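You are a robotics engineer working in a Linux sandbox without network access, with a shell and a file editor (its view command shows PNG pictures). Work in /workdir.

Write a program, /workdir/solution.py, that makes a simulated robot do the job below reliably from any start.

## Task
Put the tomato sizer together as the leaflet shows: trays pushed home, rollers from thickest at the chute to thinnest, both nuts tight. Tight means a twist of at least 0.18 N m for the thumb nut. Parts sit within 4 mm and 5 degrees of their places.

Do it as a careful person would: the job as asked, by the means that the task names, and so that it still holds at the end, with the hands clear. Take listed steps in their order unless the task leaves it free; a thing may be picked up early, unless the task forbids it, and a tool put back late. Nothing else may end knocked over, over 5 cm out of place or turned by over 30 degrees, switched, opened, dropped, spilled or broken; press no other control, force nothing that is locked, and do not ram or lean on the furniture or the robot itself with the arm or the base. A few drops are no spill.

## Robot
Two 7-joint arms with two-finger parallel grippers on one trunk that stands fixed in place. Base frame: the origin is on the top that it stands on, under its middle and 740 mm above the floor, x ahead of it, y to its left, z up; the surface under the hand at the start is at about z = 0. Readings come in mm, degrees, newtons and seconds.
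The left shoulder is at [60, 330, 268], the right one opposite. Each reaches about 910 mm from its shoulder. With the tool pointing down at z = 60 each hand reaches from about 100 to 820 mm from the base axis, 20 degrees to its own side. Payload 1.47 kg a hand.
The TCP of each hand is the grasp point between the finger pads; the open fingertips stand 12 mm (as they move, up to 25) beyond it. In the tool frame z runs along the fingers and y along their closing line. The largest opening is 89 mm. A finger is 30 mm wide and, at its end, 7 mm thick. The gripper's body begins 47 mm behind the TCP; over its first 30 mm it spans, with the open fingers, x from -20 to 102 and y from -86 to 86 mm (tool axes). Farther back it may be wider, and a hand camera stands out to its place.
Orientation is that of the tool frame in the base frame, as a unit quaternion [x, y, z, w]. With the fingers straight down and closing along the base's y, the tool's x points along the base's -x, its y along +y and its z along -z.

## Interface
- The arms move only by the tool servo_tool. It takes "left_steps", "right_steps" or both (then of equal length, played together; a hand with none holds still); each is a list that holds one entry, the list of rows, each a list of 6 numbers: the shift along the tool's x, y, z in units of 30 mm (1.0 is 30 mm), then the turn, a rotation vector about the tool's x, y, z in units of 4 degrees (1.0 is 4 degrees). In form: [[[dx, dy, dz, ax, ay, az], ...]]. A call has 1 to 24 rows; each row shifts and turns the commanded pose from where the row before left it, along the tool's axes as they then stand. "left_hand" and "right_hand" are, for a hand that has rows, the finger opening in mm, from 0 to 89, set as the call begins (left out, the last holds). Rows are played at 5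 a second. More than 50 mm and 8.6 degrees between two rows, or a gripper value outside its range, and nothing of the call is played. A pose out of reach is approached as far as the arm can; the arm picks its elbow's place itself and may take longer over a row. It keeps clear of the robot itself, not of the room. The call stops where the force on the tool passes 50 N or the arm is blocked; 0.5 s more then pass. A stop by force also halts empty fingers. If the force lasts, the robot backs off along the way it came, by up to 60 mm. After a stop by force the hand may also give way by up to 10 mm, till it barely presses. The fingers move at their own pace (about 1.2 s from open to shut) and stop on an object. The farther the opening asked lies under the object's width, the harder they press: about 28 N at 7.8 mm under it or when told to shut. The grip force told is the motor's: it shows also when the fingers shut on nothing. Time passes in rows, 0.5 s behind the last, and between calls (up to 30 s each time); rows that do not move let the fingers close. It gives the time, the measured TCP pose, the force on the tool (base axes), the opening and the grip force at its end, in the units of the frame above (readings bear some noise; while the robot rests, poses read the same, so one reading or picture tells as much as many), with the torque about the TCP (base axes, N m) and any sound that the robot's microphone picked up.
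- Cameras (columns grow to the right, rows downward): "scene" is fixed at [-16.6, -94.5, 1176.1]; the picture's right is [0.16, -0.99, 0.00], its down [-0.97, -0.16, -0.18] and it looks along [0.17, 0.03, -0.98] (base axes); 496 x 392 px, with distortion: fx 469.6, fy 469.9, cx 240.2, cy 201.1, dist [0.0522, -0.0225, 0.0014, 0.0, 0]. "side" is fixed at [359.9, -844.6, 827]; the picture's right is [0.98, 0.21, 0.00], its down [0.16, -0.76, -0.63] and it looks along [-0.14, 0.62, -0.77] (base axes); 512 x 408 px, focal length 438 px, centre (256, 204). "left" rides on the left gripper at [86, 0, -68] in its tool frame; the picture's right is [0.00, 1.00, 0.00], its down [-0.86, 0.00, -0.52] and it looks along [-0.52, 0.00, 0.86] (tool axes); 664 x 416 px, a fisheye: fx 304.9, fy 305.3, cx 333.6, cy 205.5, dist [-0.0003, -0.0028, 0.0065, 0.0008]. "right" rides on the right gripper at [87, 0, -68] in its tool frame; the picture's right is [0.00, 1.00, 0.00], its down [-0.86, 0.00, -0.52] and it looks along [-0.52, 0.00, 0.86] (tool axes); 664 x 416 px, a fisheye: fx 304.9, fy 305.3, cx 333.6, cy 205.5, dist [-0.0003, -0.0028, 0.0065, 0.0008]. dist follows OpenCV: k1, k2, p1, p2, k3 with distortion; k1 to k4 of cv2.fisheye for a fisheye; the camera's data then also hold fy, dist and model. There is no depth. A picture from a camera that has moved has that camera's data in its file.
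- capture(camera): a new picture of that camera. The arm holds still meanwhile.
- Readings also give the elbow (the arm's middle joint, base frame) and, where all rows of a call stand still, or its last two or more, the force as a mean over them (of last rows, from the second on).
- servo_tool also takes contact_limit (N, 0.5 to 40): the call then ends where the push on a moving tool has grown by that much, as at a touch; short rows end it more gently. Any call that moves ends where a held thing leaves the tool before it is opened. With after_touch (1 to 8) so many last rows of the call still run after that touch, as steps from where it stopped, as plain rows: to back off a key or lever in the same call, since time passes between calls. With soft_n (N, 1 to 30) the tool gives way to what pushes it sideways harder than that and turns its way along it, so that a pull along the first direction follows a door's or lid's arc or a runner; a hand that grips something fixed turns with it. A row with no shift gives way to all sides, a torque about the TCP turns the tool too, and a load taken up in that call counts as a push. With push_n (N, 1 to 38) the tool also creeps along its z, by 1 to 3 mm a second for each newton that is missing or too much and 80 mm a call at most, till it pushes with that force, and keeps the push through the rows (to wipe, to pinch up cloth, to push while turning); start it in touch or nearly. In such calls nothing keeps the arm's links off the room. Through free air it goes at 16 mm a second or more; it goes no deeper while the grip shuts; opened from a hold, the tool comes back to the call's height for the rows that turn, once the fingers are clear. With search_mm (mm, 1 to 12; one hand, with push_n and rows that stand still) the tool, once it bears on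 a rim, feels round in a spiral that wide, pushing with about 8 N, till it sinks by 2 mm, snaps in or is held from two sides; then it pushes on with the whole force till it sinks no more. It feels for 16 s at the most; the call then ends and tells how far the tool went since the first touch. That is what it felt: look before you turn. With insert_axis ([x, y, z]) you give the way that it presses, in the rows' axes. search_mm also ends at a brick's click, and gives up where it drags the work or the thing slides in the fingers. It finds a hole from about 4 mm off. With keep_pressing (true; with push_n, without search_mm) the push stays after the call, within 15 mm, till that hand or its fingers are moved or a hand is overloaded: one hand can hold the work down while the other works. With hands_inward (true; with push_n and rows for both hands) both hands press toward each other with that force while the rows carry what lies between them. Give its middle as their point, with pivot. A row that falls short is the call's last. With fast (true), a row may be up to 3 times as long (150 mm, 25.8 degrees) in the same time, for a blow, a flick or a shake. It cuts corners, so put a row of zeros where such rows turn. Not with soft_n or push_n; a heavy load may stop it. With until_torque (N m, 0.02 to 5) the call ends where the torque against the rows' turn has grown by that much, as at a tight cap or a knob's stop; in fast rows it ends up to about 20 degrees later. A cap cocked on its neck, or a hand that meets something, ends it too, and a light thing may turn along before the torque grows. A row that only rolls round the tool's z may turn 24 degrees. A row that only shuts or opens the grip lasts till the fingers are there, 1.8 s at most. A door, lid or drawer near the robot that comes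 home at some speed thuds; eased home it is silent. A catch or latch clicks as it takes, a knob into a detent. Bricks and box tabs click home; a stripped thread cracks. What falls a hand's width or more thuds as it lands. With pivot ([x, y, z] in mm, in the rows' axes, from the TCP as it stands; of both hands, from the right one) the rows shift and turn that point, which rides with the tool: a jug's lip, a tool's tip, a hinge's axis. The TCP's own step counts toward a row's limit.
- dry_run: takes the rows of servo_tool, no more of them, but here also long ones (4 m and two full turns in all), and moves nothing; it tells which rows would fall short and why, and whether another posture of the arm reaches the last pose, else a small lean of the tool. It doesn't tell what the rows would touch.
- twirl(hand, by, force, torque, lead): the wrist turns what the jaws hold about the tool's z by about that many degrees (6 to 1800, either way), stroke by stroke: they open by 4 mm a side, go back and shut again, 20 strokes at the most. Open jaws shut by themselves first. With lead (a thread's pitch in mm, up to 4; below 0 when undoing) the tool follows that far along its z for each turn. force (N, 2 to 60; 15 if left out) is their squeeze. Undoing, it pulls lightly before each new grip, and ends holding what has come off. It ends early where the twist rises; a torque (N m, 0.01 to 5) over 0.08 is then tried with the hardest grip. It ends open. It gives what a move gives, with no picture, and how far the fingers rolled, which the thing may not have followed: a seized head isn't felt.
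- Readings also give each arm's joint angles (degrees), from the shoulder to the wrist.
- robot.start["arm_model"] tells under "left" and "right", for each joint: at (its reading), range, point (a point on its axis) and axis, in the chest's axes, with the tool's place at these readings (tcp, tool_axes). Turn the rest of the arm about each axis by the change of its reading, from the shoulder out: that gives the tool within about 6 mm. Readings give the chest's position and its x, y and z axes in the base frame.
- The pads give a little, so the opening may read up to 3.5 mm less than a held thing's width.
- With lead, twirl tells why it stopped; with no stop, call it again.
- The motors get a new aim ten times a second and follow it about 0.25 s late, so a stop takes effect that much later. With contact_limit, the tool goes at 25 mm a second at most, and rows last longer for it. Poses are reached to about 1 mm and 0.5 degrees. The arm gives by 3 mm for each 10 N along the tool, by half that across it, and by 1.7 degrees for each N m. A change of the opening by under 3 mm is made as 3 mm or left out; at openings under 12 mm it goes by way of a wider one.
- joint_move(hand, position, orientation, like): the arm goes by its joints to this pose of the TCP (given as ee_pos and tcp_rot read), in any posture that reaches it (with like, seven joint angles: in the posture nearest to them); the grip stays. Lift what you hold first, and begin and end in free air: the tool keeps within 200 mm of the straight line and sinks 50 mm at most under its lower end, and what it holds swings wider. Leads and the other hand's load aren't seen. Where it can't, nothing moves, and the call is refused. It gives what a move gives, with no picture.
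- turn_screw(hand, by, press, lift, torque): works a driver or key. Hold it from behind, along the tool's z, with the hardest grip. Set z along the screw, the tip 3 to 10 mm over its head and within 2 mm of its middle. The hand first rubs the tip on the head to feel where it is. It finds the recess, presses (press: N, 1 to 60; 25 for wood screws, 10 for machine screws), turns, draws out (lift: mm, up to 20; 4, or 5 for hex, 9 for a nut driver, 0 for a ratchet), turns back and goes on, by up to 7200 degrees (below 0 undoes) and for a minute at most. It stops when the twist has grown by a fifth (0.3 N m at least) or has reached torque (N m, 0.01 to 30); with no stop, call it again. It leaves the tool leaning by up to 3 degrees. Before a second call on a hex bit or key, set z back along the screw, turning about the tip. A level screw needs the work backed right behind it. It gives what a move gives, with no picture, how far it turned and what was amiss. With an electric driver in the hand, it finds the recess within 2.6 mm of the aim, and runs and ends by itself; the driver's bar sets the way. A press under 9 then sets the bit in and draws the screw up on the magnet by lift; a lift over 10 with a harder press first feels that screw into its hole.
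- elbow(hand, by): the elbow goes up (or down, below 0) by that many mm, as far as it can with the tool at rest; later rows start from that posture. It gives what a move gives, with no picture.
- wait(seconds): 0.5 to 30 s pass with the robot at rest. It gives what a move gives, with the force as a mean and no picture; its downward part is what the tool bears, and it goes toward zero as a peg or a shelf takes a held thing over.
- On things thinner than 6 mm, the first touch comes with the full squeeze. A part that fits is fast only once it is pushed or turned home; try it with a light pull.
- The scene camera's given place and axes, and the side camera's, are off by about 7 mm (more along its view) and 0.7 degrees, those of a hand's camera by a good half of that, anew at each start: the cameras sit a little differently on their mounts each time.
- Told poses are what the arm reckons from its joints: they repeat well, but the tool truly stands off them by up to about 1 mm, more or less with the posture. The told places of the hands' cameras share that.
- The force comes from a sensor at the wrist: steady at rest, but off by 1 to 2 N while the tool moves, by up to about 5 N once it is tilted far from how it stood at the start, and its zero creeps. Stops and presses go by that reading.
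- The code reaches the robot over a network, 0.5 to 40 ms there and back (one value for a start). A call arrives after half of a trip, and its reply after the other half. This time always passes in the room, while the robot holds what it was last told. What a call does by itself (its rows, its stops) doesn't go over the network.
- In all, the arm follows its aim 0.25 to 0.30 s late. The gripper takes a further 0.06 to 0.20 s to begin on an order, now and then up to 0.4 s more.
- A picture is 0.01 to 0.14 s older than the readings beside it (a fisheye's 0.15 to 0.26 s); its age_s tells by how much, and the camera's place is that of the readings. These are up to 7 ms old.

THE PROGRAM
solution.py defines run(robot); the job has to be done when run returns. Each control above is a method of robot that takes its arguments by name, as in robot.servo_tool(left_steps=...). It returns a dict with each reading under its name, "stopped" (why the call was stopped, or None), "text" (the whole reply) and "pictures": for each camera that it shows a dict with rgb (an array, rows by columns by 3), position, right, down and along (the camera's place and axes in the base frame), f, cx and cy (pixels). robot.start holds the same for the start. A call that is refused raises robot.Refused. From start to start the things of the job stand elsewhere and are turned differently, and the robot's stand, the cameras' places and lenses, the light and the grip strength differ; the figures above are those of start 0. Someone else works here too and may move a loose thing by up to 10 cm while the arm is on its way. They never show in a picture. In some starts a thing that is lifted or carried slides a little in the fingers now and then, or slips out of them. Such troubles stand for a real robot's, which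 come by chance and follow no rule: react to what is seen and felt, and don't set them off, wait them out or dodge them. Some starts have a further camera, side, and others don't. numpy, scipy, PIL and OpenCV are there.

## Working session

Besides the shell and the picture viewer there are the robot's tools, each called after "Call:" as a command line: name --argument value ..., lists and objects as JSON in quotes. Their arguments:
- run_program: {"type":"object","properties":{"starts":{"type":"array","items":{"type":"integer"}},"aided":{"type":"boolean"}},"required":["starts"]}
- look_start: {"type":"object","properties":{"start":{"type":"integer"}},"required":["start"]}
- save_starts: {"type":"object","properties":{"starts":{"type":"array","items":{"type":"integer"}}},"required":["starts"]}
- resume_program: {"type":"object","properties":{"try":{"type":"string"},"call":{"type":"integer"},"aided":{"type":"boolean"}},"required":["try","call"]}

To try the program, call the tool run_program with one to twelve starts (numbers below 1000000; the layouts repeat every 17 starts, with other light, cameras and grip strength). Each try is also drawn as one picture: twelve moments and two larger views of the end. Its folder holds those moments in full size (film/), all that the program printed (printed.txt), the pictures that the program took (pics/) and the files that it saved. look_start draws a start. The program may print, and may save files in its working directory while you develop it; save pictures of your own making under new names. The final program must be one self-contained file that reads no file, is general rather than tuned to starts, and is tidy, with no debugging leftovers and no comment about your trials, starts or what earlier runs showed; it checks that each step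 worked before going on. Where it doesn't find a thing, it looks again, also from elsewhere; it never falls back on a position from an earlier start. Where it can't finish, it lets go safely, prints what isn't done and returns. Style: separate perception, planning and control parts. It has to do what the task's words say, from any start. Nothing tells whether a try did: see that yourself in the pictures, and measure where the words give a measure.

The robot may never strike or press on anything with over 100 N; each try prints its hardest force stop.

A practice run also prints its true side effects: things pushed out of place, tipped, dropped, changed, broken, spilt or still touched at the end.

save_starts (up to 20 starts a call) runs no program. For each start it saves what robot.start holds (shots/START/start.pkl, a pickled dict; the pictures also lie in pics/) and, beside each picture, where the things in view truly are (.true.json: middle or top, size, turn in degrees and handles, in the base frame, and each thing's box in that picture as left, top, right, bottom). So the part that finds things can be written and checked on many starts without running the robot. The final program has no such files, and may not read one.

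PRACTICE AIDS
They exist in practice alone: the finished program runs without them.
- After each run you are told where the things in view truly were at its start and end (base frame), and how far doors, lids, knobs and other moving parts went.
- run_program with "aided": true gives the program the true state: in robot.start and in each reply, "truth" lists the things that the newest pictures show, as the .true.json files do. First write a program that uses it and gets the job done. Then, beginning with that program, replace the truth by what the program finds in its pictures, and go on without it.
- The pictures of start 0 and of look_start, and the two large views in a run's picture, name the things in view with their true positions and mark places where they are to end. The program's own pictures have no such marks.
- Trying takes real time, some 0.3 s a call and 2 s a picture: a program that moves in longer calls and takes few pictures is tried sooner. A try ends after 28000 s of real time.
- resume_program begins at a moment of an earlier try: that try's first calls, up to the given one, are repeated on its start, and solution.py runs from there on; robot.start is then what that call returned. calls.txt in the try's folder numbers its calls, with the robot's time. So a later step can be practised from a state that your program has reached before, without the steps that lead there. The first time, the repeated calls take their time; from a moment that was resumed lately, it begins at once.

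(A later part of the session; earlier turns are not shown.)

```bash
cd /workdir && cat src/d_plan.py src/e_arm.py
```

```text
# =============================================================================
# Planning
# =============================================================================

HOVER = 70.0
SWING_RADIUS = 280.0
FOREARM = box_points(box((-55, 300), (-65, 65), (-65, 0)), 30)


@functools.cache
def hand_points(gap, spacing):
    return np.vstack([box_points(bounds, spacing) for bounds in gripper_boxes(gap)])


@functools.cache
def part_points(kind):
    return np.vstack([box_points(bounds, 8) for bounds in kind.boxes])


def arm_points(arm, tools, gap, spacing=7):
    """Points on the gripper and under the forearm, for each of some tool poses."""
    points = []
    for tool in tools:
        wrist = apply(tool, [0, 0, -247])
        points += [apply(tool, hand_points(round(gap), spacing)),
                   apply(shift(*wrist) @ turn(z=bearing(arm.shoulder - wrist[:2])), FOREARM)]
    return np.vstack(points)


def clearance(points, solids, enough=40.0):
    """The distance from the points to the nearest solid; below zero inside one."""
    for pose, boxes in solids:
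        local = apply(inverse(pose), points)
        local = local[((local > boxes.min(axis=(0, 1)) - enough) & (local < boxes.max(axis=(0, 1)) + enough)).all(axis=1)]
        for low, high in boxes if len(local) else ():
            beyond = np.maximum(low - local, local - high)
            enough = min(enough, (np.linalg.norm(beyond.clip(0), axis=1) + beyond.max(axis=1).clip(None, 0)).min())
    return enough


def crowding(room):
    """The cost of passing a solid at that distance."""
    return np.inf if room < 1.0 else max(0.0, 8.0 - room) ** 2 / 10


def polar(arm, tool):
    """A tool pose as radius and azimuth from the shoulder, height, wrist angle and lean."""
    offset, (yaw, lean) = tool[:2, 3] - arm.shoulder, yaw_and_lean(tool)
    wrist = wrap(arm.sign * (yaw - bearing(offset)) + 180) - 180
    return np.r_[np.hypot(*offset), bearing(offset), tool[2, 3], wrist, lean]


def from_polar(arm, values):
    radius, azimuth, height, wrist, *lean = values
    position = apply(turn(z=azimuth), [radius, 0, height]) + [*arm.shoulder, 0]
    return shift(*position) @ turn(z=azimuth + arm.sign * wrist) @ turn(*lean) @ DOWN


def strain(arm, tool):
    """How awkward a tool pose is for an arm; infinite where it is plainly out of reach."""
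    _, azimuth, _, wrist, *_ = polar(arm, tool)
    radius = np.linalg.norm(apply(tool, [0, 0, -200])[:2] - arm.shoulder)
    if not 130 < radius < 735 or abs(wrist + 180) > 170 or abs(azimuth) > 150:
        return np.inf
    excess = np.array([(270 - radius) / 60, (radius - 560) / 80, (abs(wrist + 180) - 100) / 40,
                       (arm.sign * azimuth - 45) / 25])
    return float((excess.clip(0) ** 2).sum())


def in_order(candidates, *further_costs):
    """Candidates (cost, item) from the cheapest on. The further costs are worked out only when needed."""
    heap = [(cost, k, 0, item) for k, (cost, item) in enumerate(candidates) if np.isfinite(cost)]
    heapq.heapify(heap)
    while heap:
        cost, k, done, item = heapq.heappop(heap)
        if done == len(further_costs):
            yield item
        elif np.isfinite(cost := cost + further_costs[done](item)):
            heapq.heappush(heap, (cost, k, done + 1, item))


@dataclass(eq=False)
class Grasp:
    """A way to take a thing: the tool's pose in the thing's axes and the opening before."""
    thing: Thing
    hand: np.ndarray
    opening: float
    cost: float

    @property
    def tool(self):
        return self.thing.pose @ self.hand


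def grasps(thing):
    kind = thing.kind
    centre, depth, offsets, headings, leans = {
        "tray": (-22, 15, (0, -12, 20, 50), (0, 180), (0, -10, 10, -20, 20, -32, 32)),
        "roller": (0, -10, (0,), (0, 180), (0, -14, 14, -28, 28)),
        "bar": (0, 4, (0, -50, 50, -90, 90), (0, 180), (0, -14, 14)),
        "nut": (0, 4.5, (0,), range(0, 360, 20), (0, -15, 15, -28, 28))}[kind.family]
    for offset, heading, lean, room in itertools.product(offsets, headings, leans, (18, 10)):
        height = max(depth, 3 + 15 * abs(np.sin(np.radians(lean))) - thing.pose[2, 3])
        hand = hand_pose([centre + offset, 0, height], heading, lean) @ shift(z=-tip_reach(kind.width))
        yield Grasp(thing, hand, kind.width + room, abs(offset) / 25 + (lean / 20) ** 2 + (room < 18) * 0.7)


def fit_for_seating(kind, hand):
    """Bars have to be held near the middle, and nuts on the axis that they are turned about."""
    aside = np.linalg.norm(apply(hand, [0, 0, 17])[:2])
    if kind is NUT:
        return aside < 3 and slant(hand) > 174
    return kind is not BAR or aside < 9 and slant(hand) > 165


def ways_in(seat):
    """The ways into a seat in all the headings in which the part fits it."""
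    headings = {"tray": (0,), "nut": range(0, 360, 30)}.get(seat.kind.family, (0, 180))
    return [[pose @ turn(z=heading) for pose in seat.way] for heading in headings]


@dataclass(eq=False)
class Transfer:
    """One arm takes a thing and brings it through the poses of way, to a seat or (None) aside."""
    arm: object
    grasp: Grasp
    seat: Seat
    way: list

    def tools(self):
        return [pose @ self.grasp.hand for pose in self.way]


class Planner:
    """Chooses arms, grasps and routes that keep clear of what the scene holds."""

    def __init__(self, scene):
        self.scene = scene

    def route(self, arm, start, end, gap, load=None, roll=None, without=None):
        """Up, round the shoulder and down; None if there is no clear way. load is a kind and its pose in the tool."""
        first, last = polar(arm, start), polar(arm, end)
        if roll is not None:
            first[3] = roll + wrap(first[3] - roll)
        corners = [first, last]
        if np.abs(first - last)[[1, 3]].max() > 20:
            corners[1:1] = [np.r_[max(corner[0], SWING_RADIUS), corner[1:]] for corner in corners]
        path = [first]
        for a, b in zip(corners, corners[1:]):
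            change = b - a
            count = int(max(np.hypot(change[0], change[2]) / 32, abs(change[1]) * max(a[0], b[0]) / 1800,
                            abs(change[1] + arm.sign * change[3]) / 6.5, np.linalg.norm(change[4:]) / 4.5) + 0.99)
            path += [a + change * (k + 1) / count for k in range(count)]
        held = np.zeros((0, 3)) if load is None else apply(load[1], part_points(load[0]))
        solids = self.scene.solids(without) + [(np.eye(4), np.array([box((-999, 1999), (-1999, 1999), (-50, 35))]))]
        best = 3.0, None
        for floor in range(70, 351, 20):
            tools = [from_polar(arm, np.r_[values[:2], max(values[2], floor), values[3:]]) for values in path]
            carried = np.vstack([apply(tool, held) for tool in tools])
            room = min(clearance(np.vstack([arm_points(arm, tools, gap, 25), carried]), solids),
                       clearance(carried, self.scene.columns) + 12)
            if room > best[0] + 2:
                best = room, line(start, tools[0], 40) + tools[1:] + line(tools[-1], end, 40)
            if room > 20:
                break
        return best[1]

    def viewpoints(self, arms, target, reach, pitches, yaws=range(0, 360, 30)):
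        """Arms and tool poses from which the hand's camera sees a point from that far."""
        ahead = apply(HAND_CAMERA, [0, -0.15 * reach, reach])
        views = [(arm, hand_pose(target, yaw, pitch) @ shift(*-ahead), k + abs(wrap(yaw)) / 150)
                 for arm in arms for yaw in yaws for k, pitch in enumerate(pitches)]
        return in_order([(cost + strain(arm, tool) + arm.parked, (arm, tool)) for arm, tool, cost in views],
                        lambda view: crowding(clearance(arm_points(view[0], [view[1]], 89, 25), self.scene.solids()) - 20))

    def room_to_pick(self, arm, grasp):
        tools = [shift(z=height) @ grasp.tool for height in (0, 25, 50, HOVER)]
        return clearance(arm_points(arm, tools, grasp.opening), self.scene.solids(grasp.thing), 9)

    def room_to_place(self, plan):
        thing = plan.grasp.thing
        solids = self.scene.solids(thing, fitted=plan.seat is None)
        room = clearance(arm_points(plan.arm, plan.tools(), thing.kind.width + 10), solids, 9)
        part = np.vstack([apply(pose, part_points(thing.kind)) for pose in plan.way])
        others = [solid for solid in solids if solid[1] is not SIZER_BOXES] + self.scene.columns
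        return min(room, clearance(part, others, 9) + 1)

    def ranked(self, plans, held=False):
        """Of pairs of a cost and a plan, the plans that keep clear of everything, the easiest first."""
        @functools.cache
        def picking(arm, grasp):
            cost = grasp.cost + 0.5 * arm.parked + strain(arm, grasp.tool)
            return 0.0 if held else cost + crowding(self.room_to_pick(arm, grasp)) if np.isfinite(cost) else cost

        def placing(plan):
            cost = max(strain(plan.arm, tool) for tool in plan.tools())
            return cost + crowding(self.room_to_place(plan)) if np.isfinite(cost) else cost

        return in_order([(cost + plan.grasp.cost, plan) for cost, plan in plans],
                        lambda plan: picking(plan.arm, plan.grasp) - plan.grasp.cost, placing)

    def to_seats(self, arms, seats):
        """Transfers that bring a known part straight to one of the seats, by preference to the first."""
        plans = []
        for rank, seat in enumerate(seats):
            choice = [grasp for thing in self.scene.known(seat.kind) for grasp in grasps(thing)]
            plans += [(3.0 * rank, Transfer(arm, grasp, seat, [arm.sizer @ pose for pose in way]))
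                      for grasp in choice if fit_for_seating(seat.kind, grasp.hand)
                      for arm in arms for way in ways_in(seat)]
        return self.ranked(plans)

    def bay_zone(self):
        """The room in front of the bays that still wait for a tray."""
        boxes = [box((-205, -60), seat.home[1, 3] + np.array([-48, 48]), (0, 60))
                 for seat in STEPS[0] if seat not in self.scene.fitted]
        return [(self.scene.sizer, np.array(boxes))] if boxes else []

    def free_spots(self, thing):
        """Poses on the table where a part is in nobody's way and easy to take again."""
        kind, sizer = thing.kind, self.scene.sizer
        solids = self.scene.solids(thing) + self.scene.columns + self.bay_zone()
        for spot in level_grid((-280, 161), (-440, 441), 0, 40).reshape(-1, 3):
            for heading in {"nut": (0,), "tray": (0, 90, 180, 270)}.get(kind.family, (0, 90)):
                pose = sizer @ shift(*spot) @ turn(z=heading) @ kind.rests[-1]
                room = clearance(apply(pose, part_points(kind)[::3]), solids, 80)
                if room > 30:
                    yield (80 - room) / 15 + distance(pose, thing.pose) / 200, pose

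    def aside(self, arms, options, held=False):
        """Transfers that put a thing down on a free spot, with one of the given grasps."""
        thing = options[0].thing
        spots = [(cost + min(strain(arm, hand_pose(pose[:3, 3], yaw)) for arm in arms for yaw in (0, 120, 240)), pose)
                 for cost, pose in self.free_spots(thing)]
        headings = {"tray": (0,), "nut": (0, 90, 180, 270)}.get(thing.kind.family, (0, 180))
        return self.ranked([(cost, Transfer(arm, grasp, None, [shift(z=z) @ pose @ turn(z=heading) for z in (40, 0)]))
                            for cost, pose in sorted(spots, key=lambda spot: spot[0])[:6]
                            for heading in headings for grasp in options for arm in arms], held)

    def pushes(self, arms, seat, ahead):
        """Ways to push a tray home from that far out, with the fingers on both sides of its tab."""
        def pushing(arm, out, heading, lean):
            tips = shift(-TRAY_HALF - out, 0, 14) @ turn(y=-lean) @ shift(x=-15) @ turn(z=heading)
            return arm.sizer @ seat.home @ tips @ DOWN @ shift(z=-tip_reach(26))

        plans = []
        for arm, heading, lean in itertools.product(arms, (0, 180), (12, 0, -12, -22)):
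            tools = [pushing(arm, ahead + 8, heading, lean), pushing(arm, 15, heading, 12), pushing(arm, 0, heading, 12)]
            tools.insert(0, shift(z=45) @ tools[0])
            plans.append(((12 - lean) / 24 + 2 * arm.parked + max(strain(arm, tool) for tool in tools), (arm, tools)))
        return in_order(plans, lambda plan: crowding(clearance(arm_points(*plan, 26), self.scene.solids(), 9) + 1))


# =============================================================================
# Control
# =============================================================================

ROW_UNITS = np.array([30.0, 30.0, 30.0, 4.0, 4.0, 4.0])
MOST_ROWS = 24
OPEN = 89.0


class Setback(Exception):
    """A step didn't go as planned; the job goes on from what is then seen."""


class Arm:
    """One arm with its readings, its commanded pose, its camera and its own fix on the sizer."""

    def __init__(self, robot, side):
        self.robot, self.side = robot, side
        self.sign = 1 if side == "right" else -1
        self.shoulder = np.array(robot.start["arm_model"][side]["point"][0][:2])
        self.mount, self.sizer, self.parked = None, None, False
        self.read(robot.start)
        self.aim = self.pose

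    def read(self, reply):
        self.reply = reply
        self.pose = shift(*reply[f"{self.side}_ee_pos"])
        self.pose[:3, :3] = Rotation.from_quat(reply[f"{self.side}_tcp_rot"]).as_matrix()
        self.force = np.array(reply[f"{self.side}_contact_force"])
        self.gap = reply[f"{self.side}_finger_gap"]
        self.roll = -180 - reply[f"{self.side}_joint angles"][6]

    def steps(self, poses):
        rows = [(six_of(inverse(a) @ b) / ROW_UNITS).tolist() for a, b in zip([self.aim] + poses, poses)]
        return {f"{self.side}_steps": [rows]}

    def reaches(self, *legs):
        """Whether the arm can follow these lists of poses, one after the other."""
        share = (MOST_ROWS - sum(min(len(leg), 4) for leg in legs)) // max(1, sum(len(leg) > 4 for leg in legs)) + 4
        poses = [leg[k] for leg in legs
                 for k in np.unique(np.linspace(len(leg) - 1, 0, share, endpoint=False).round().astype(int)
                                    if len(leg) > share else np.arange(len(leg)))]
        try:
            return "fall short" not in self.robot.dry_run(**self.steps(poses))["text"]
        except self.robot.Refused:
            return False

    def play(self, poses, grip=None, **options):
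        """Moves through the poses. Returns why the move was stopped, or None."""
        self.parked = False
        if grip is not None:
            options[f"{self.side}_hand"] = float(grip)
        for first in range(0, len(poses), MOST_ROWS):
            part = poses[first:first + MOST_ROWS]
            self.read(self.robot.servo_tool(**self.steps(part), **options))
            lag = six_of(inverse(self.pose) @ part[-1])
            slack = np.array([0.6, 0.6, 0.6, 0.33, 0.33, 0.33])
            self.aim = self.pose @ step(np.clip(lag, -slack, slack))
            if self.reply["stopped"] or "push_n" in options:
                self.aim = self.pose
                return self.reply["stopped"]
            if np.abs(lag).max() > 8:
                return "the arm fell short"
        return None

    def move(self, target, length=40.0, **options):
        return self.play(line(self.aim, target, length), **options)

    def rise(self, height, **options):
        return self.move(shift(z=height) @ self.aim, 20, **options)

    def grip(self, opening):
        self.play([self.aim], opening)

    def touch_down(self, target, beyond=4.0, force=3.0):
        """Lowers the tool till it bears. Returns how far above the target that was."""
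        self.move(shift(z=-beyond) @ target, 2, contact_limit=force)
        return self.pose[2, 3] - target[2, 3]

    def feel(self, force):
        """Presses down and feels round for the place where the held part sinks in."""
        down = self.aim[:3, :3].T @ [0, 0, -1]
        return self.play([self.aim] * 3, push_n=force, search_mm=4, insert_axis=down.tolist())

    def twirl(self, **options):
        self.read(self.robot.twirl(hand=self.side, **options))
        self.aim = self.pose
        return self.reply["stopped"]

    def look(self):
        self.read(self.robot.wait(seconds=0.5))
        picture = self.robot.capture(camera=self.side)["pictures"][self.side]
        if self.mount is None:
            self.mount = mount_by_fingers([View(picture, self.pose, self.gap, HAND_CAMERA)])
        return View(picture, self.pose, self.gap, self.mount)
```

```bash
cd /workdir && cat src/f_job.py; cat dev/hook.py dev/h.py
```

```text
class Job:
    """Finds the things, then fits one part after the other and checks each."""
    SURVEY = ((-170, -280), (90, -280), (90, 300), (-130, 300))
    SWEEP = ((-200, 0), (-60, -440), (170, -440), (0, -220), (0, 220), (200, 380), (-250, 180),
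             (-250, -180), (-60, 430), (40, 0))
    NUT_TORQUE = 0.3

    def __init__(self, robot):
        self.robot = robot
        self.arms = [Arm(robot, side) for side in ("right", "left")]
        self.scene = Scene([arm.shoulder for arm in self.arms])
        self.planner = Planner(self.scene)
        self.held = None

    @property
    def fitters(self):
        return [arm for arm in self.arms if arm.sizer is not None]

    # ---- moving about

    def follow(self, arm, poses, grip=None):
        stopped = arm.play(poses, grip)
        if stopped:
            raise Setback(f"the {arm.side} arm stopped on its way: {stopped}")

    def park(self, arm):
        if not arm.parked:
            spot = from_polar(arm, [330, -75 * arm.sign, 320, -180, 0, 0])
            self.follow(arm, self.way_to(arm, spot) or line(arm.aim, spot, 40), OPEN)
            arm.parked = True

    def way_to(self, arm, target, load=None):
        return self.planner.route(arm, arm.aim, target, arm.gap if load else OPEN, load, arm.roll)

    def ready(self, arm, target, *legs):
        """The route to target, if the arm can follow it and then the further legs; else None."""
        for other in self.arms:
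            if other is not arm:
                self.park(other)
        route = self.way_to(arm, target)
        return route if route and all(legs) and arm.reaches(route, *legs) else None

    def view(self, arms, target, reach, pitches=(-25, -10, 10), **options):
        """A picture of a point by one of the hands; None if none of them gets there."""
        for arm, tool in itertools.islice(self.planner.viewpoints(arms, target, reach, pitches, **options), 8):
            route = self.ready(arm, tool)
            if route:
                self.follow(arm, route, OPEN)
                return arm.look()
        return None

    # ---- finding things

    def fixed_views(self):
        for arm in self.arms:
            self.park(arm)
        return [View(self.robot.capture(camera=name)["pictures"][name])
                for name in self.robot.start["pictures"] if name not in ("left", "right")]

    def sizer_views(self):
        """Pictures that may show the sizer: those of the fixed cameras, then more and more from the hands."""
        yield from self.fixed_views()
        for arm, azimuth in itertools.product(self.arms, (20, -20, 55)):
            route = self.ready(arm, from_polar(arm, [300, arm.sign * azimuth, 320, -30 if azimuth > 0 else -330, 0, 0]))
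            if route:
                self.follow(arm, route, OPEN)
                yield arm.look()

    def locate_sizer(self):
        for view in self.sizer_views():
            score, pose = find_sizer(view)
            if score > 0.5:
                self.scene.sizer = pose
                return
        raise Setback("the sizer is nowhere to be seen")

    def locate_leaflet(self):
        for yaws in ((0,), (-25, 25), (-45, 45)):
            view = self.view(self.arms, apply(self.scene.sizer, [190, 0, 130]), 330, (20, 5), yaws=yaws)
            self.scene.leaflet = view and find_leaflet(view, self.scene.sizer)
            if self.scene.leaflet is not None:
                return

    def calibrate(self, arm):
        """Takes the arm's own fix on the sizer, and with it the mount of its camera."""
        top = apply(self.scene.sizer, [0, 0, WALL_TOP])
        views = [self.view([arm], top, 220, yaws=yaws) for yaws in ((0, 30, -30), (-90, -60, -120), (90, 60, 120))]
        views = [view for view in views if view]
        if not views:
            return
        mount = mount_by_fingers(views)
        views = [View(view.picture, view.tool, view.gap, mount) for view in views]
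        _, rough = max(map(find_sizer, views), key=lambda found: found[0])
        for notches in (0, 1, -1):
            mount, sizer, support = calibrate(views, rough @ shift(y=notches * (NOTCHES[0] - NOTCHES[1])))
            dbg('calibrate', arm.side, len(views), six_of(sizer), round(support, 2))  # DEV
            if support > 0.72:
                arm.mount, arm.sizer, self.scene.sizer = mount, sizer, sizer
                return

    def inspect(self, target, reach):
        view = self.view(self.fitters, target, reach) or self.view(self.arms, target, reach)
        if view:
            self.scene.notice(view)

    def survey(self):
        self.locate_sizer()
        self.locate_leaflet()
        for arm in sorted(self.arms, key=lambda arm: arm.parked):
            self.calibrate(arm)
        if not self.fitters:
            raise Setback("no hand gets a clear view of the sizer")
        for x, y in self.SURVEY:
            self.inspect(apply(self.scene.sizer, [x, y, 0]), 400)

    def places_to_search(self, kind):
        yield from ((lead, 300) for lead in itertools.islice(self.scene.leads(kind), 3))
        self.scene.hints.clear()
        for view in self.fixed_views():
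            self.scene.notice(view)
        for x, y in self.SWEEP:
            leads = list(itertools.islice(self.scene.leads(kind), 3))
            self.scene.hints.clear()
            yield from ((lead, 300) for lead in leads)
            yield apply(self.scene.sizer, [x, y, 0]), 380

    def search(self, kind, count=1):
        """Looks about till that many loose parts of a kind are known."""
        places = self.places_to_search(kind)
        while len(self.scene.known(kind)) < count:
            place = next(places, None)
            if place is None:
                raise Setback(f"the {kind.name} is nowhere to be seen")
            dbg('search', kind.name, place)  # DEV
            self.inspect(*place)

    # ---- taking and carrying

    def choose(self, plans):
        """Goes to look at the thing of the first plan that its arm can carry out, and gives that plan."""
        for plan in itertools.islice(plans, 40):
            arm, grasp, tools = plan.arm, plan.grasp, plan.tools()
            above, kind = shift(z=HOVER) @ grasp.tool, grasp.thing.kind
            carry = self.planner.route(arm, above, tools[0], kind.width, (kind, inverse(grasp.hand)), without=grasp.thing)
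            route = self.ready(arm, above, [grasp.tool, above], carry, tools[1:])
            dbg('  try', arm.side, kind.name, polar(arm, grasp.tool), polar(arm, tools[0]), grasp.opening, bool(carry), bool(route))  # DEV
            if route:
                self.follow(arm, route, OPEN)
                return plan
        return None

    def pick(self, plan):
        """Looks once more from just above, then takes the thing."""
        arm, grasp, scene = plan.arm, plan.grasp, self.scene
        view, old = arm.look(), grasp.thing
        thing = refit(view, old, 7, solids=scene.solids(old))
        dbg('  refit', old.kind.name, six_of(inverse(old.pose) @ thing.pose), round(thing.support, 2), round(thing.shown, 2))  # DEV
        scene.forget(old)
        scene.notice(view)
        if thing.support < 0.6:
            raise Setback(f"the {old.kind.name} isn't where it was")
        scene.replace(thing)
        grasp.thing = thing
        if self.planner.room_to_pick(arm, grasp) < 0.5:
            raise Setback(f"there is no room to take the {thing.kind.name}")
        self.follow(arm, line(arm.aim, shift(z=HOVER - 12) @ grasp.tool, 3), grasp.opening)
        if arm.move(grasp.tool, 5, contact_limit=6):
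            scene.forget(thing)
            raise Setback(f"the fingers met something above the {thing.kind.name}")
        arm.grip(0)
        scene.forget(thing)
        if abs(arm.gap - thing.kind.width) > 3:
            raise Setback(f"the fingers didn't close on the {thing.kind.name}")
        self.held = plan
        self.check_hold(plan)
        self.follow(arm, line(arm.aim, shift(z=HOVER) @ grasp.tool, 15))

    def check_hold(self, plan):
        """Measures how the part now sits between the fingers."""
        arm, grasp = plan.arm, plan.grasp
        kind, view = grasp.thing.kind, arm.look()
        thing = abs(arm.gap - kind.width) < 3 and find_in_hand(view, Thing(kind, arm.pose @ inverse(grasp.hand)))
        if not thing:
            raise Setback(f"the {kind.name} isn't seen between the fingers")
        dbg('  hold', six_of(shift(z=-17) @ inverse(arm.pose) @ thing.pose @ grasp.hand @ shift(z=17)), round(thing.support, 2))  # DEV
        note('hold', kind=kind.name, side=arm.side, mount=arm.mount, hand=grasp.hand, fitted=thing.pose)  # DEV
        grasp.hand = inverse(thing.pose) @ arm.pose

    def carry(self, plan):
        arm, grasp = plan.arm, plan.grasp
        route = self.way_to(arm, plan.tools()[0], (grasp.thing.kind, inverse(grasp.hand)))
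        if not route:
            raise Setback(f"there is no clear way for the {grasp.thing.kind.name}")
        self.follow(arm, route)
        self.check_hold(plan)

    def release(self, arm, kind):
        arm.grip(kind.width + 10)
        self.held = None
        self.follow(arm, line(arm.aim, shift(z=HOVER) @ arm.aim, 15))

    def put_down(self, plan):
        """Carries the held part to a free spot and leaves it there."""
        self.carry(plan)
        arm, kind = plan.arm, plan.grasp.thing.kind
        above, down = plan.tools()
        self.follow(arm, line(arm.aim, above, 10) + line(above, shift(z=12) @ down, 8))
        arm.touch_down(down)
        self.release(arm, kind)
        self.scene.replace(Thing(kind, plan.way[-1]))

    # ---- fitting

    def insert_tray(self, plan):
        arm, (_, low, inside) = plan.arm, plan.tools()
        height = arm.touch_down(low)
        dbg('  tray height', round(height, 1))  # DEV
        if abs(height) > 3.9:
            raise Setback("the tray didn't come down on the plate")
        for aside, lift in ((0, 0), (1.5, 0), (-1.5, 0), (0, 1.2), (0, -1.2)):
            offset = shift(*arm.sizer[:3, :3] @ [0, aside, height + lift])
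            arm.move(offset @ low, 4)
            if not arm.move(offset @ inside, 4, contact_limit=9):
                return
            dbg('  tray blocked', six_of(inverse(inside) @ arm.pose), arm.force)  # DEV
            arm.move(offset @ low, 4)
        raise Setback("the tray doesn't go into its bay")

    def push_home(self, seat, ahead):
        for arm, (above, start, near, home) in self.planner.pushes(self.fitters, seat, ahead):
            route = self.ready(arm, above, [start, near, home])
            if route:
                self.follow(arm, route, 26)
                if arm.move(start, 5, contact_limit=6):
                    raise Setback(f"the fingers met something in front of the {seat.name}")
                inward = arm.sizer[:3, 0]
                arm.move(near, 4, contact_limit=15)
                arm.move(shift(*(5 * inward)) @ home, 2, contact_limit=12)
                short = (home - arm.pose)[:3, 3] @ inward
                dbg('  push', round(short, 1), arm.force, arm.reply['stopped'])  # DEV
                self.follow(arm, line(arm.aim, near, 8) + line(near, shift(z=HOVER) @ near, 20))
                return arm
        raise Setback(f"no hand can push the {seat.name} home")

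    def lay_in(self, plan):
        """Lowers a roller into its notches or a bar over its stud and pins."""
        arm, home = plan.arm, plan.tools()[-1]
        height = arm.touch_down(home, force=4)
        dbg('  lay', round(height, 1), arm.force)  # DEV
        if height > 2.5:
            arm.feel(8)
            dbg('  feel', six_of(shift(*-home[:3, 3]) @ arm.pose)[:3], arm.reply['stopped'])  # DEV
        if arm.pose[2, 3] - home[2, 3] > 2.5:
            raise Setback(f"the {plan.seat.name} doesn't go down")

    def screw_on(self, plan):
        """Starts a nut on its stud, tries it with a light pull, and turns it tight."""
        arm, home = plan.arm, plan.tools()[1]
        height = arm.touch_down(home)
        dbg('  nut touch', round(height, 1), arm.force, (arm.pose - home)[:2, 3])  # DEV
        for attempt in range(2):
            start = arm.aim
            arm.play([start @ turn(z=20 * k) for k in range(8)], push_n=5)
            bearing_at = arm.pose[2, 3]
            caught = arm.move(shift(z=6) @ arm.aim, 1, contact_limit=4)
            dbg('  nut start', round(bearing_at - home[2, 3], 1), round(arm.pose[2, 3] - home[2, 3], 1), arm.force, caught)  # DEV
            if caught:
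                break
            arm.play([arm.aim @ turn(z=-20 * k) for k in range(8)])
            arm.touch_down(home)
            arm.feel(8)
            dbg('  feel', six_of(shift(*-home[:3, 3]) @ arm.pose)[:3], arm.reply['stopped'])  # DEV
        else:
            raise Setback(f"the {plan.seat.name} doesn't catch its thread")
        arm.play([arm.aim] * 2, push_n=3)
        self.held = None
        for _ in range(4):
            stopped = arm.twirl(by=1440, lead=1.0, torque=self.NUT_TORQUE)
            dbg('  twirl', (arm.pose - home)[:3, 3], stopped, arm.reply['text'].split('\n')[-3:-1])  # DEV
            if stopped:
                break
        if "torque asked" not in (stopped or "") or arm.pose[2, 3] - home[2, 3] > 3.5:
            raise Setback(f"the {plan.seat.name} didn't turn tight")

    def confirm(self, arm, seat):
        """Looks whether the part sits in its seat."""
        arm.grip(OPEN)
        view, home = arm.look(), Thing(seat.kind, arm.sizer @ seat.home)
        thing = refit(view, home, 4, (3, 3, 2, 1, 1, 2), self.scene.solids())
        dbg('  confirm', seat.name, six_of(inverse(home.pose) @ thing.pose), round(thing.support, 2), round(thing.shown, 2))  # DEV
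        note('confirm', seat=seat.name, side=arm.side, mount=arm.mount, sizer=arm.sizer)  # DEV
        self.scene.fitted[seat] = home

    def fit_part(self, plan):
        arm, seat, kind = plan.arm, plan.seat, plan.seat.kind
        self.carry(plan)
        if not fit_for_seating(kind, plan.grasp.hand) or self.planner.room_to_place(plan) < 0:
            raise Setback(f"the {kind.name} has slid in the fingers")
        self.follow(arm, line(arm.aim, plan.tools()[0], 5))
        {"tray": self.insert_tray, "nut": self.screw_on}.get(kind.family, self.lay_in)(plan)
        self.release(arm, kind)
        if kind.family == "tray":
            arm = self.push_home(seat, distance(seat.home, seat.way[-1]))
        self.confirm(arm, seat)

    def clear_the_way(self, seats):
        """Moves a part that can't go straight to its seat, or that lies in front of a bay, to a free spot."""
        things = [thing for kind in {seat.kind for seat in seats} for thing in self.scene.known(kind)]
        zone = self.planner.bay_zone()
        blocking = [thing for thing in self.scene.loose if clearance(apply(thing.pose, part_points(thing.kind)), zone) < 0]
        for thing in blocking + things:
            plan = self.choose(self.planner.aside(self.fitters, list(grasps(thing))))
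            if plan:
                self.pick(plan)
                self.put_down(plan)
                return
        raise Setback(f"no hand can take the {seats[0].kind.name}")

    def recover(self):
        """Frees the hands after a setback: a part that is still held goes down on a free spot."""
        plan, self.held = self.held, None
        for arm in self.arms:
            if plan and arm is plan.arm and abs(arm.gap - plan.grasp.thing.kind.width) < 3:
                arm.rise(40)
                plan.grasp.thing.pose = arm.pose @ inverse(plan.grasp.hand)
                for aside in itertools.islice(self.planner.aside([arm], [plan.grasp], held=True), 10):
                    route = self.way_to(arm, aside.tools()[0], (plan.grasp.thing.kind, inverse(plan.grasp.hand)))
                    if route and arm.reaches(route, aside.tools()[1:]):
                        self.put_down(aside)
                        break
            elif not arm.parked:
                arm.grip(min(OPEN, arm.gap + 10))
                arm.rise(max(0.0, 150 - arm.pose[2, 3]))
                arm.grip(OPEN)
                self.scene.notice(arm.look())

    def do_step(self, seats):
        for _ in range(4 * len(seats) + 6):
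            waiting = [seat for seat in seats if seat not in self.scene.fitted]
            if not waiting:
                return
            try:
                for seat in waiting:
                    self.search(seat.kind)
                next_up = waiting if seats is STEPS[0] else waiting[:1]
                plan = self.choose(self.planner.to_seats(self.fitters, next_up))
                if plan:
                    dbg('PLAN', plan.seat.name, plan.arm.side, plan.arm.reply['time'])  # DEV
                    self.pick(plan)
                    self.fit_part(plan)
                else:
                    self.clear_the_way(next_up)
            except Setback as setback:
                print(f"Trying again: {setback}.")
                if "nowhere" in str(setback): raise  # DEV
                self.recover()
        raise Setback("too many tries")

    def run(self):
        try:
            self.survey()
            dbg('known', [(t.kind.name, t.pose[:3, 3].round().tolist()) for t in self.scene.loose], self.scene.leaflet is not None, self.scene.rack is not None)  # DEV
            for seats in STEPS:
                self.do_step(seats)
        except Setback as setback:
            print(f"Giving up: {setback}.")
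        for arm in self.arms:
            self.park(arm)
        missing = [seat.name for seats in STEPS for seat in seats if seat not in self.scene.fitted]
        print(f"Not done: {', '.join(missing)}." if missing else "The sizer is put together.")


def run(robot):
    Job(robot).run()


# ---- development logging (not part of the final file)
import pickle as _pickle, time as _time, traceback as _tb, sys as _sys
np.set_printoptions(precision=1, suppress=True, linewidth=220)
_run = run
_print = print


def dbg(*a):
    with open("dbg.txt", "a") as f:
        _print(*[str(x).replace("the force on the tool changed by as much as was asked; the commanded pose now lies on the row's line, as far along as the tool got", "touch") for x in a], f"#{len(_LOG._log)}", file=f)


def print(*a):
    dbg(*a)
    _print(*[str(x)[:150] for x in a])


def note(tag, **kw):
    _LOG._log.append(("note", tag, kw))


class _Log:
    def __init__(self, robot):
        self._robot, self.start, self.Refused, self._log = robot, robot.start, robot.Refused, []
        self._log.append(("start", {}, self._small(robot.start)))

    def _small(self, reply):
        reply = dict(reply)
        if reply.get("pictures"):
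            reply["pictures"] = {k: {**p, "rgb": cv2.imencode(".png", p["rgb"])[1]} for k, p in reply["pictures"].items()}
        return reply

    def __getattr__(self, name):
        def call(**kw):
            try:
                reply = getattr(self._robot, name)(**kw)
            except self.Refused as e:
                self._log.append((name, kw, {"refused": str(e)}))
                print("   REFUSED", name, e)
                raise
            self._log.append((name, kw, self._small(reply)))
            return reply
        return call


def run(robot):
    log = _Log(robot)
    globals()["_LOG"] = log
    try:
        _run(log)
    except Exception:
        _tb.print_exc(file=_sys.stdout)
    finally:
        _pickle.dump(log._log, open("log.pkl", "wb"))
from t import *
KINDS={k.name:k for k in TRAYS+ROLLERS+[BAR,NUT]}
def load(run):
    r=glob.glob(f'/workdir/runs/{run}');return pickle.load(open(r[0]+'/log.pkl','rb'))
def shots(run):
    L=load(run);last=L[0][2];mounts={}
    for n,kw,r in L:
        if n=='note' and 'mount' in r: mounts[r['side']]=r['mount']
    for i,(n,kw,r) in enumerate(L):
        if n=='capture':
            c=kw['camera']
            def make(c=c,r=r,last=last,i=i):
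                p=full(r['pictures'][c]);v=View(p,toolof(last,c),last[c+'_finger_gap'],mounts.get(c,HAND_CAMERA)) if c in('left','right') else View(p)
                v.side=c;v.truth=r.get('truth');v.n=i;return v
            nxt=L[i+1] if i+1<len(L) else (None,None,None)
            yield i,c,last,make,(nxt[1],nxt[2]) if nxt[0]=='note' else (None,None),r.get('truth')
        elif n!='note' and 'left_ee_pos' in r: last=r
def pic(run,n):
    c=[s for s in shots(run) if s[0]<=n];return c[-1][3]()
def calls(run,a,b):
    L=load(run)
    for i in range(a,min(b,len(L))):
        n,kw,r=L[i]
        if n in('note','capture'): print(i,n,kw);continue
        h='left' if any(k.startswith('left') for k in kw) or kw.get('hand')=='left' else 'right'
        o={k:v for k,v in kw.items() if 'steps' not in k};ex=[l[:260] for l in r.get('text','').split('\n') if not l.startswith(('time','left_','right_','chest','left joints','right joints'))]
        print(i,n,len(kw.get(h+'_steps',[[]])[0]),o,*([r['time'],r[h+'_ee_pos'],r[h+'_contact_force'],r[h+'_finger_gap'],np.round(r[h+'_joint angles']).astype(int)] if 'time' in r and n!='dry_run' else []),ex)
if __name__=='__main__':
    if sys.argv[1]=='calls': calls(sys.argv[2],int(sys.argv[3]),int(sys.argv[4]))
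    if sys.argv[1]=='pics':
        ims=[]
        for a in sys.argv[2:]:
            if '_' in a: run=a;continue
            v=pic(run,int(a));im=np.ascontiguousarray(bgr(v)[::-1,::-1] if v.tool is not None else bgr(v));cv2.putText(im,f'{run} {v.n}',(5,400),0,.6,(0,255,255),2);ims.append(im)
        mont(ims,3 if len(ims)>4 else 2,'v/m1.png',.8 if len(ims)>4 else 1)
    if sys.argv[1]=='crops':
        ims=[];w=int(sys.argv[2])
        for a in sys.argv[3:]:
            if '_' in a: run=a;continue
            v=pic(run,int(a));im=bgr(v);c=v.project(apply(v.tool,[0,0,17 if v.gap<60 else 85])[None])[0].astype(int)
            im=cv2.copyMakeBorder(im,w,w,w,w,0)[c[1]:c[1]+2*w,c[0]:c[0]+2*w][::-1,::-1];im=cv2.resize(im,(300,300),interpolation=cv2.INTER_CUBIC);cv2.putText(im,f'{run[4:]} {v.n}',(5,290),0,.5,(0,255,255),1);ims.append(im)
        mont(ims,6,'v/m1.png')
```

View /workdir/start0/pics/000_scene.png

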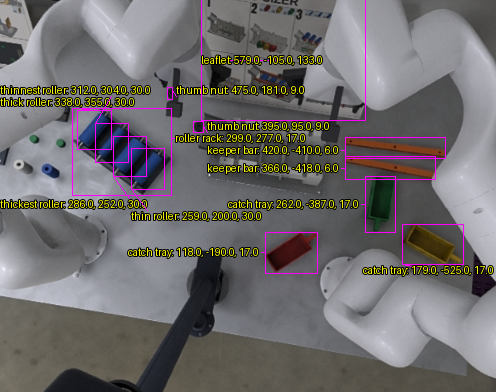

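```bash
cd /workdir && ls runs shots v | head -120; cat dev/t.py dev/lay.py dev/t5.py dev/t11.py dev/t9.py; cat runs/013*/dbg.txt
```

```text
runs:
002_start0
003_start0
004_start0
005_start0
006_start0
007_start0
008_start0
009_start0
010_start19
010_start27
011_start17
011_start18
011_start20
011_start22
011_start25
011_start28
011_start30
011_start31
011_start32
012_start0
013_start0
014_start1
014_start2
014_start3
014_start4
014_start5
014_start6

shots:
0
1
10
11
12
13
14
15
16
2
3
4
5
6
7
8
9

v:
a.png
m1.png
m2.png
import sys,glob,json,time,pickle; sys.path.insert(0,'/workdir/dev')
from mont import mont
from sol import *
np.set_printoptions(precision=2,suppress=True,linewidth=220)
def toolof(r,h):
    T=shift(*r[h+'_ee_pos']);T[:3,:3]=Rotation.from_quat(r[h+'_tcp_rot']).as_matrix();return T
def full(p): return {**p,'rgb':cv2.imdecode(p['rgb'],1)}
def views(run,want=None):
    L=pickle.load(open(f'/workdir/runs/{run}/log.pkl','rb'));out=[];tag='';last=L[0][2]
    for i,(n,kw,r) in enumerate(L):
        if n=='tag': tag=kw
        elif n=='capture':
            c=kw['camera']
            t=tag if c in('left','right') else c
            if want and not t.startswith(want): continue
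            p=full(r['pictures'][c])
            v=View(p,toolof(last,c),last[c+'_finger_gap'],HAND_CAMERA) if c in('left','right') else View(p)
            v.side=c;v.tag=t;v.truth=r.get('truth');v.n=i;out.append(v)
        elif 'left_ee_pos' in r: last=r
    return out
def remount(v,m): v.mount=m;v.pose=v.tool@m;v._cache={}
def bgr(v,g=None):
    g=g or 150/v.level
    return np.clip(v.picture['rgb'][...,::-1].astype(float)*g,0,255).astype(np.uint8)
def draw(v,items,sc=2,g=None,mask=True,flip=True):
    im=bgr(v,g)
    if mask: im[v.usable()<.5]//=2;im[v.usable()<.5]+=np.uint8([40,0,40])
    im=cv2.resize(im,None,fx=sc,fy=sc,interpolation=cv2.INTER_CUBIC)
    for m,T in items:
        P=m.edges((inverse(T)@v.pose)[:3,3])[0]
        for p in v.project(apply(T,P)): cv2.circle(im,tuple((np.clip((p+.5)*sc-.5,-99,9999)*16).astype(int).tolist()),16 if sc>1 else 10,(255,255,0) if getattr(m,'colour','')!='blue' else (0,255,255),-1,shift=4)
    return np.ascontiguousarray(im[::-1,::-1]) if flip and v.tool is not None else im
G=[r.split('/')[-1] for r in sorted(glob.glob('/workdir/runs/01[01]_*'),key=lambda r:int(r.split('start')[1]))]
FR={0:(350,-105),1:(398,-354),2:(403,45),3:(402,-152),4:(398,-151),5:(402,48),6:(397,-54),7:(400,-52),8:(400,-3),9:(402,-157),10:(398,-452),11:(353,-59),12:(401,-448),13:(396,-59),14:(396,-252),15:(400,-154),16:(350,-102)}
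def layout(run): return int(run.split('start')[1])%17
import json,glob,numpy as np
for s in range(17):
    T={}
    for f in glob.glob(f'shots/{s}/pics/*.true.json'):
        for t in json.load(open(f))['things']: T[(t['name'],tuple(t['centre']))]=t
    print(s,[p.split('_')[-1][:-4] for p in glob.glob(f'shots/{s}/pics/*.png')],'; '.join(f"{k[0].replace('catch ','').replace('keeper ','').replace('thumb ','')} {k[1][0]:.0f},{k[1][1]:.0f},{t['yaw']:.0f}" for k,t in sorted(T.items()) if 'roller' not in k[0] or 'rack' in k[0]))
from t import *
cal=pickle.load(open('dev/cal.pkl','rb'))
def truthpose(t):
    c=np.array(t['centre'],float)
    if 'tray' in t['name']: return shift(*c[:2])@turn(z=t['yaw']+90)@shift(14)
    if 'roller' in t['name']: return shift(*c)@turn(z=t['yaw']+90)
    return shift(*c[:2])@turn(z=t['yaw'])
if __name__=='__main__':
  E={};scenes={}
  for run in G:
    vs=views(run,('survey','leaflet'));false=[];t0=time.time();allt={}
    S=Scene([(60,-330),(60,330)]);S.sizer=cal[run]['F']
    for v in vs:
        remount(v,cal[run].get(v.side+'2',cal[run][v.side]))
        for t in v.truth: allt[t['name'],tuple(np.round(t['centre'],-1))]=t
        if v.tag=='leaflet': S.leaflet=find_leaflet(v,S.sizer)
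    for v in vs: S.notice(v)
    S.find_rack();ok=[]
    for th in S.loose:
        c=[t for t in allt.values() if (th.kind.name==t['name'] or th.kind.family=='tray'==t['name'][-4:]) and distance(truthpose(t),th.pose)<12]
        if c:
            e=six_of(inverse(truthpose(c[0]))@th.pose);e[5]=wrap(six_of(th.pose)[5]-six_of(truthpose(c[0]))[5],{'tray':360,'nut':1e-3}.get(th.kind.family,180))
            E.setdefault(th.kind.family,[]).append(e);ok.append(f'{th.kind.name.split()[0]} {th.support:.2f}')
        else: false.append((th.kind.name,(th.pose[:3,3]-cal[run]['F'][:3,3]).round().tolist(),round(th.support,2)))
    print(run,len(ok),round(time.time()-t0,1),*ok,'FALSE',false)
  for k,e in E.items(): e=np.array(e);print(k,e.mean(0),e.std(0),abs(e).max(0))
from h import *
import collections
def sizer_of(run): return [r['sizer'] for n,kw,r in load(run) if n=='note' and kw=='confirm'][0]
E=collections.defaultdict(list)
for run in sys.argv[1:]:
  F=sizer_of(run);prev=None
  for i,c,last,make,(tag,d),truth in shots(run):
    if c in('left','right') and last[c+'_finger_gap']<55 and truth:
        T=toolof(last,c);tip=apply(T,[0,0,17]);t=min(truth,key=lambda t:np.linalg.norm(np.array(t['centre'])-tip))
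        if np.linalg.norm(np.array(t['centre'])-tip)>45 or (t['tilt']>90 and 'nut' in t['name']): continue
        lifted=T[2,3]>48
        if not lifted:
            if tag!='hold': 
                if 'nut' not in t['name']: prev=None;continue
                d=dict(kind='thumb nut',hand=hand_pose([0,0,29.4]))
            k=KINDS[d['kind']];hand=d['hand']
        elif prev is None: continue
        else: k,hand=prev
        v=make();P=T@inverse(hand)
        if not lifted and k.family!='roller': P=shift(z=-P[2,3])@P
        th=find_in_hand(v,Thing(k,P),[(F,SIZER_BOXES)],lifted);prev=k,inverse(th.pose)@T
        m=k.middle+([-14,0,0] if k.family=='tray' else 0);e=apply(inverse(T)@th.pose,m)-apply(inverse(T),t['centre'])
        E[k.family,lifted].append([*e,th.support,th.marked])
        if abs(e).max()>1.6 or th.support<.6 or th.marked<.45 and k.family!='tray': print(run,i,k.name,lifted,e,round(th.support,2),round(th.marked,2),six_of(inverse(P)@th.pose),t['tilt'])
for k,e in sorted(E.items()): e=np.array(e);print(k,len(e),e.mean(0),e.std(0),e[:,3:].min(0))
from h import *
for run in sys.argv[1:]:
  for i,c,last,make,(tag,d),truth in shots(run):
    if c in('left','right') and last[c+'_finger_gap']<55 and truth:
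        T=toolof(last,c);tip=apply(T,[0,0,17]);t=min(truth,key=lambda t:np.linalg.norm(np.array(t['centre'])-tip))
        loc=apply(inverse(T),t['centre'])
        s=''
        if tag=='hold':
            k=KINDS[d['kind']];m=k.middle+([-14,0,0] if k.family=='tray' else 0);s=apply(inverse(T)@d['fitted'],m)-loc
        print(run[4:],i,t['name'][:9],'z',round(T[2,3]),loc,t['tilt'],round(slant(T@DOWN)),'err',s)cat: 'runs/013*/dbg.txt': No such file or directory
```

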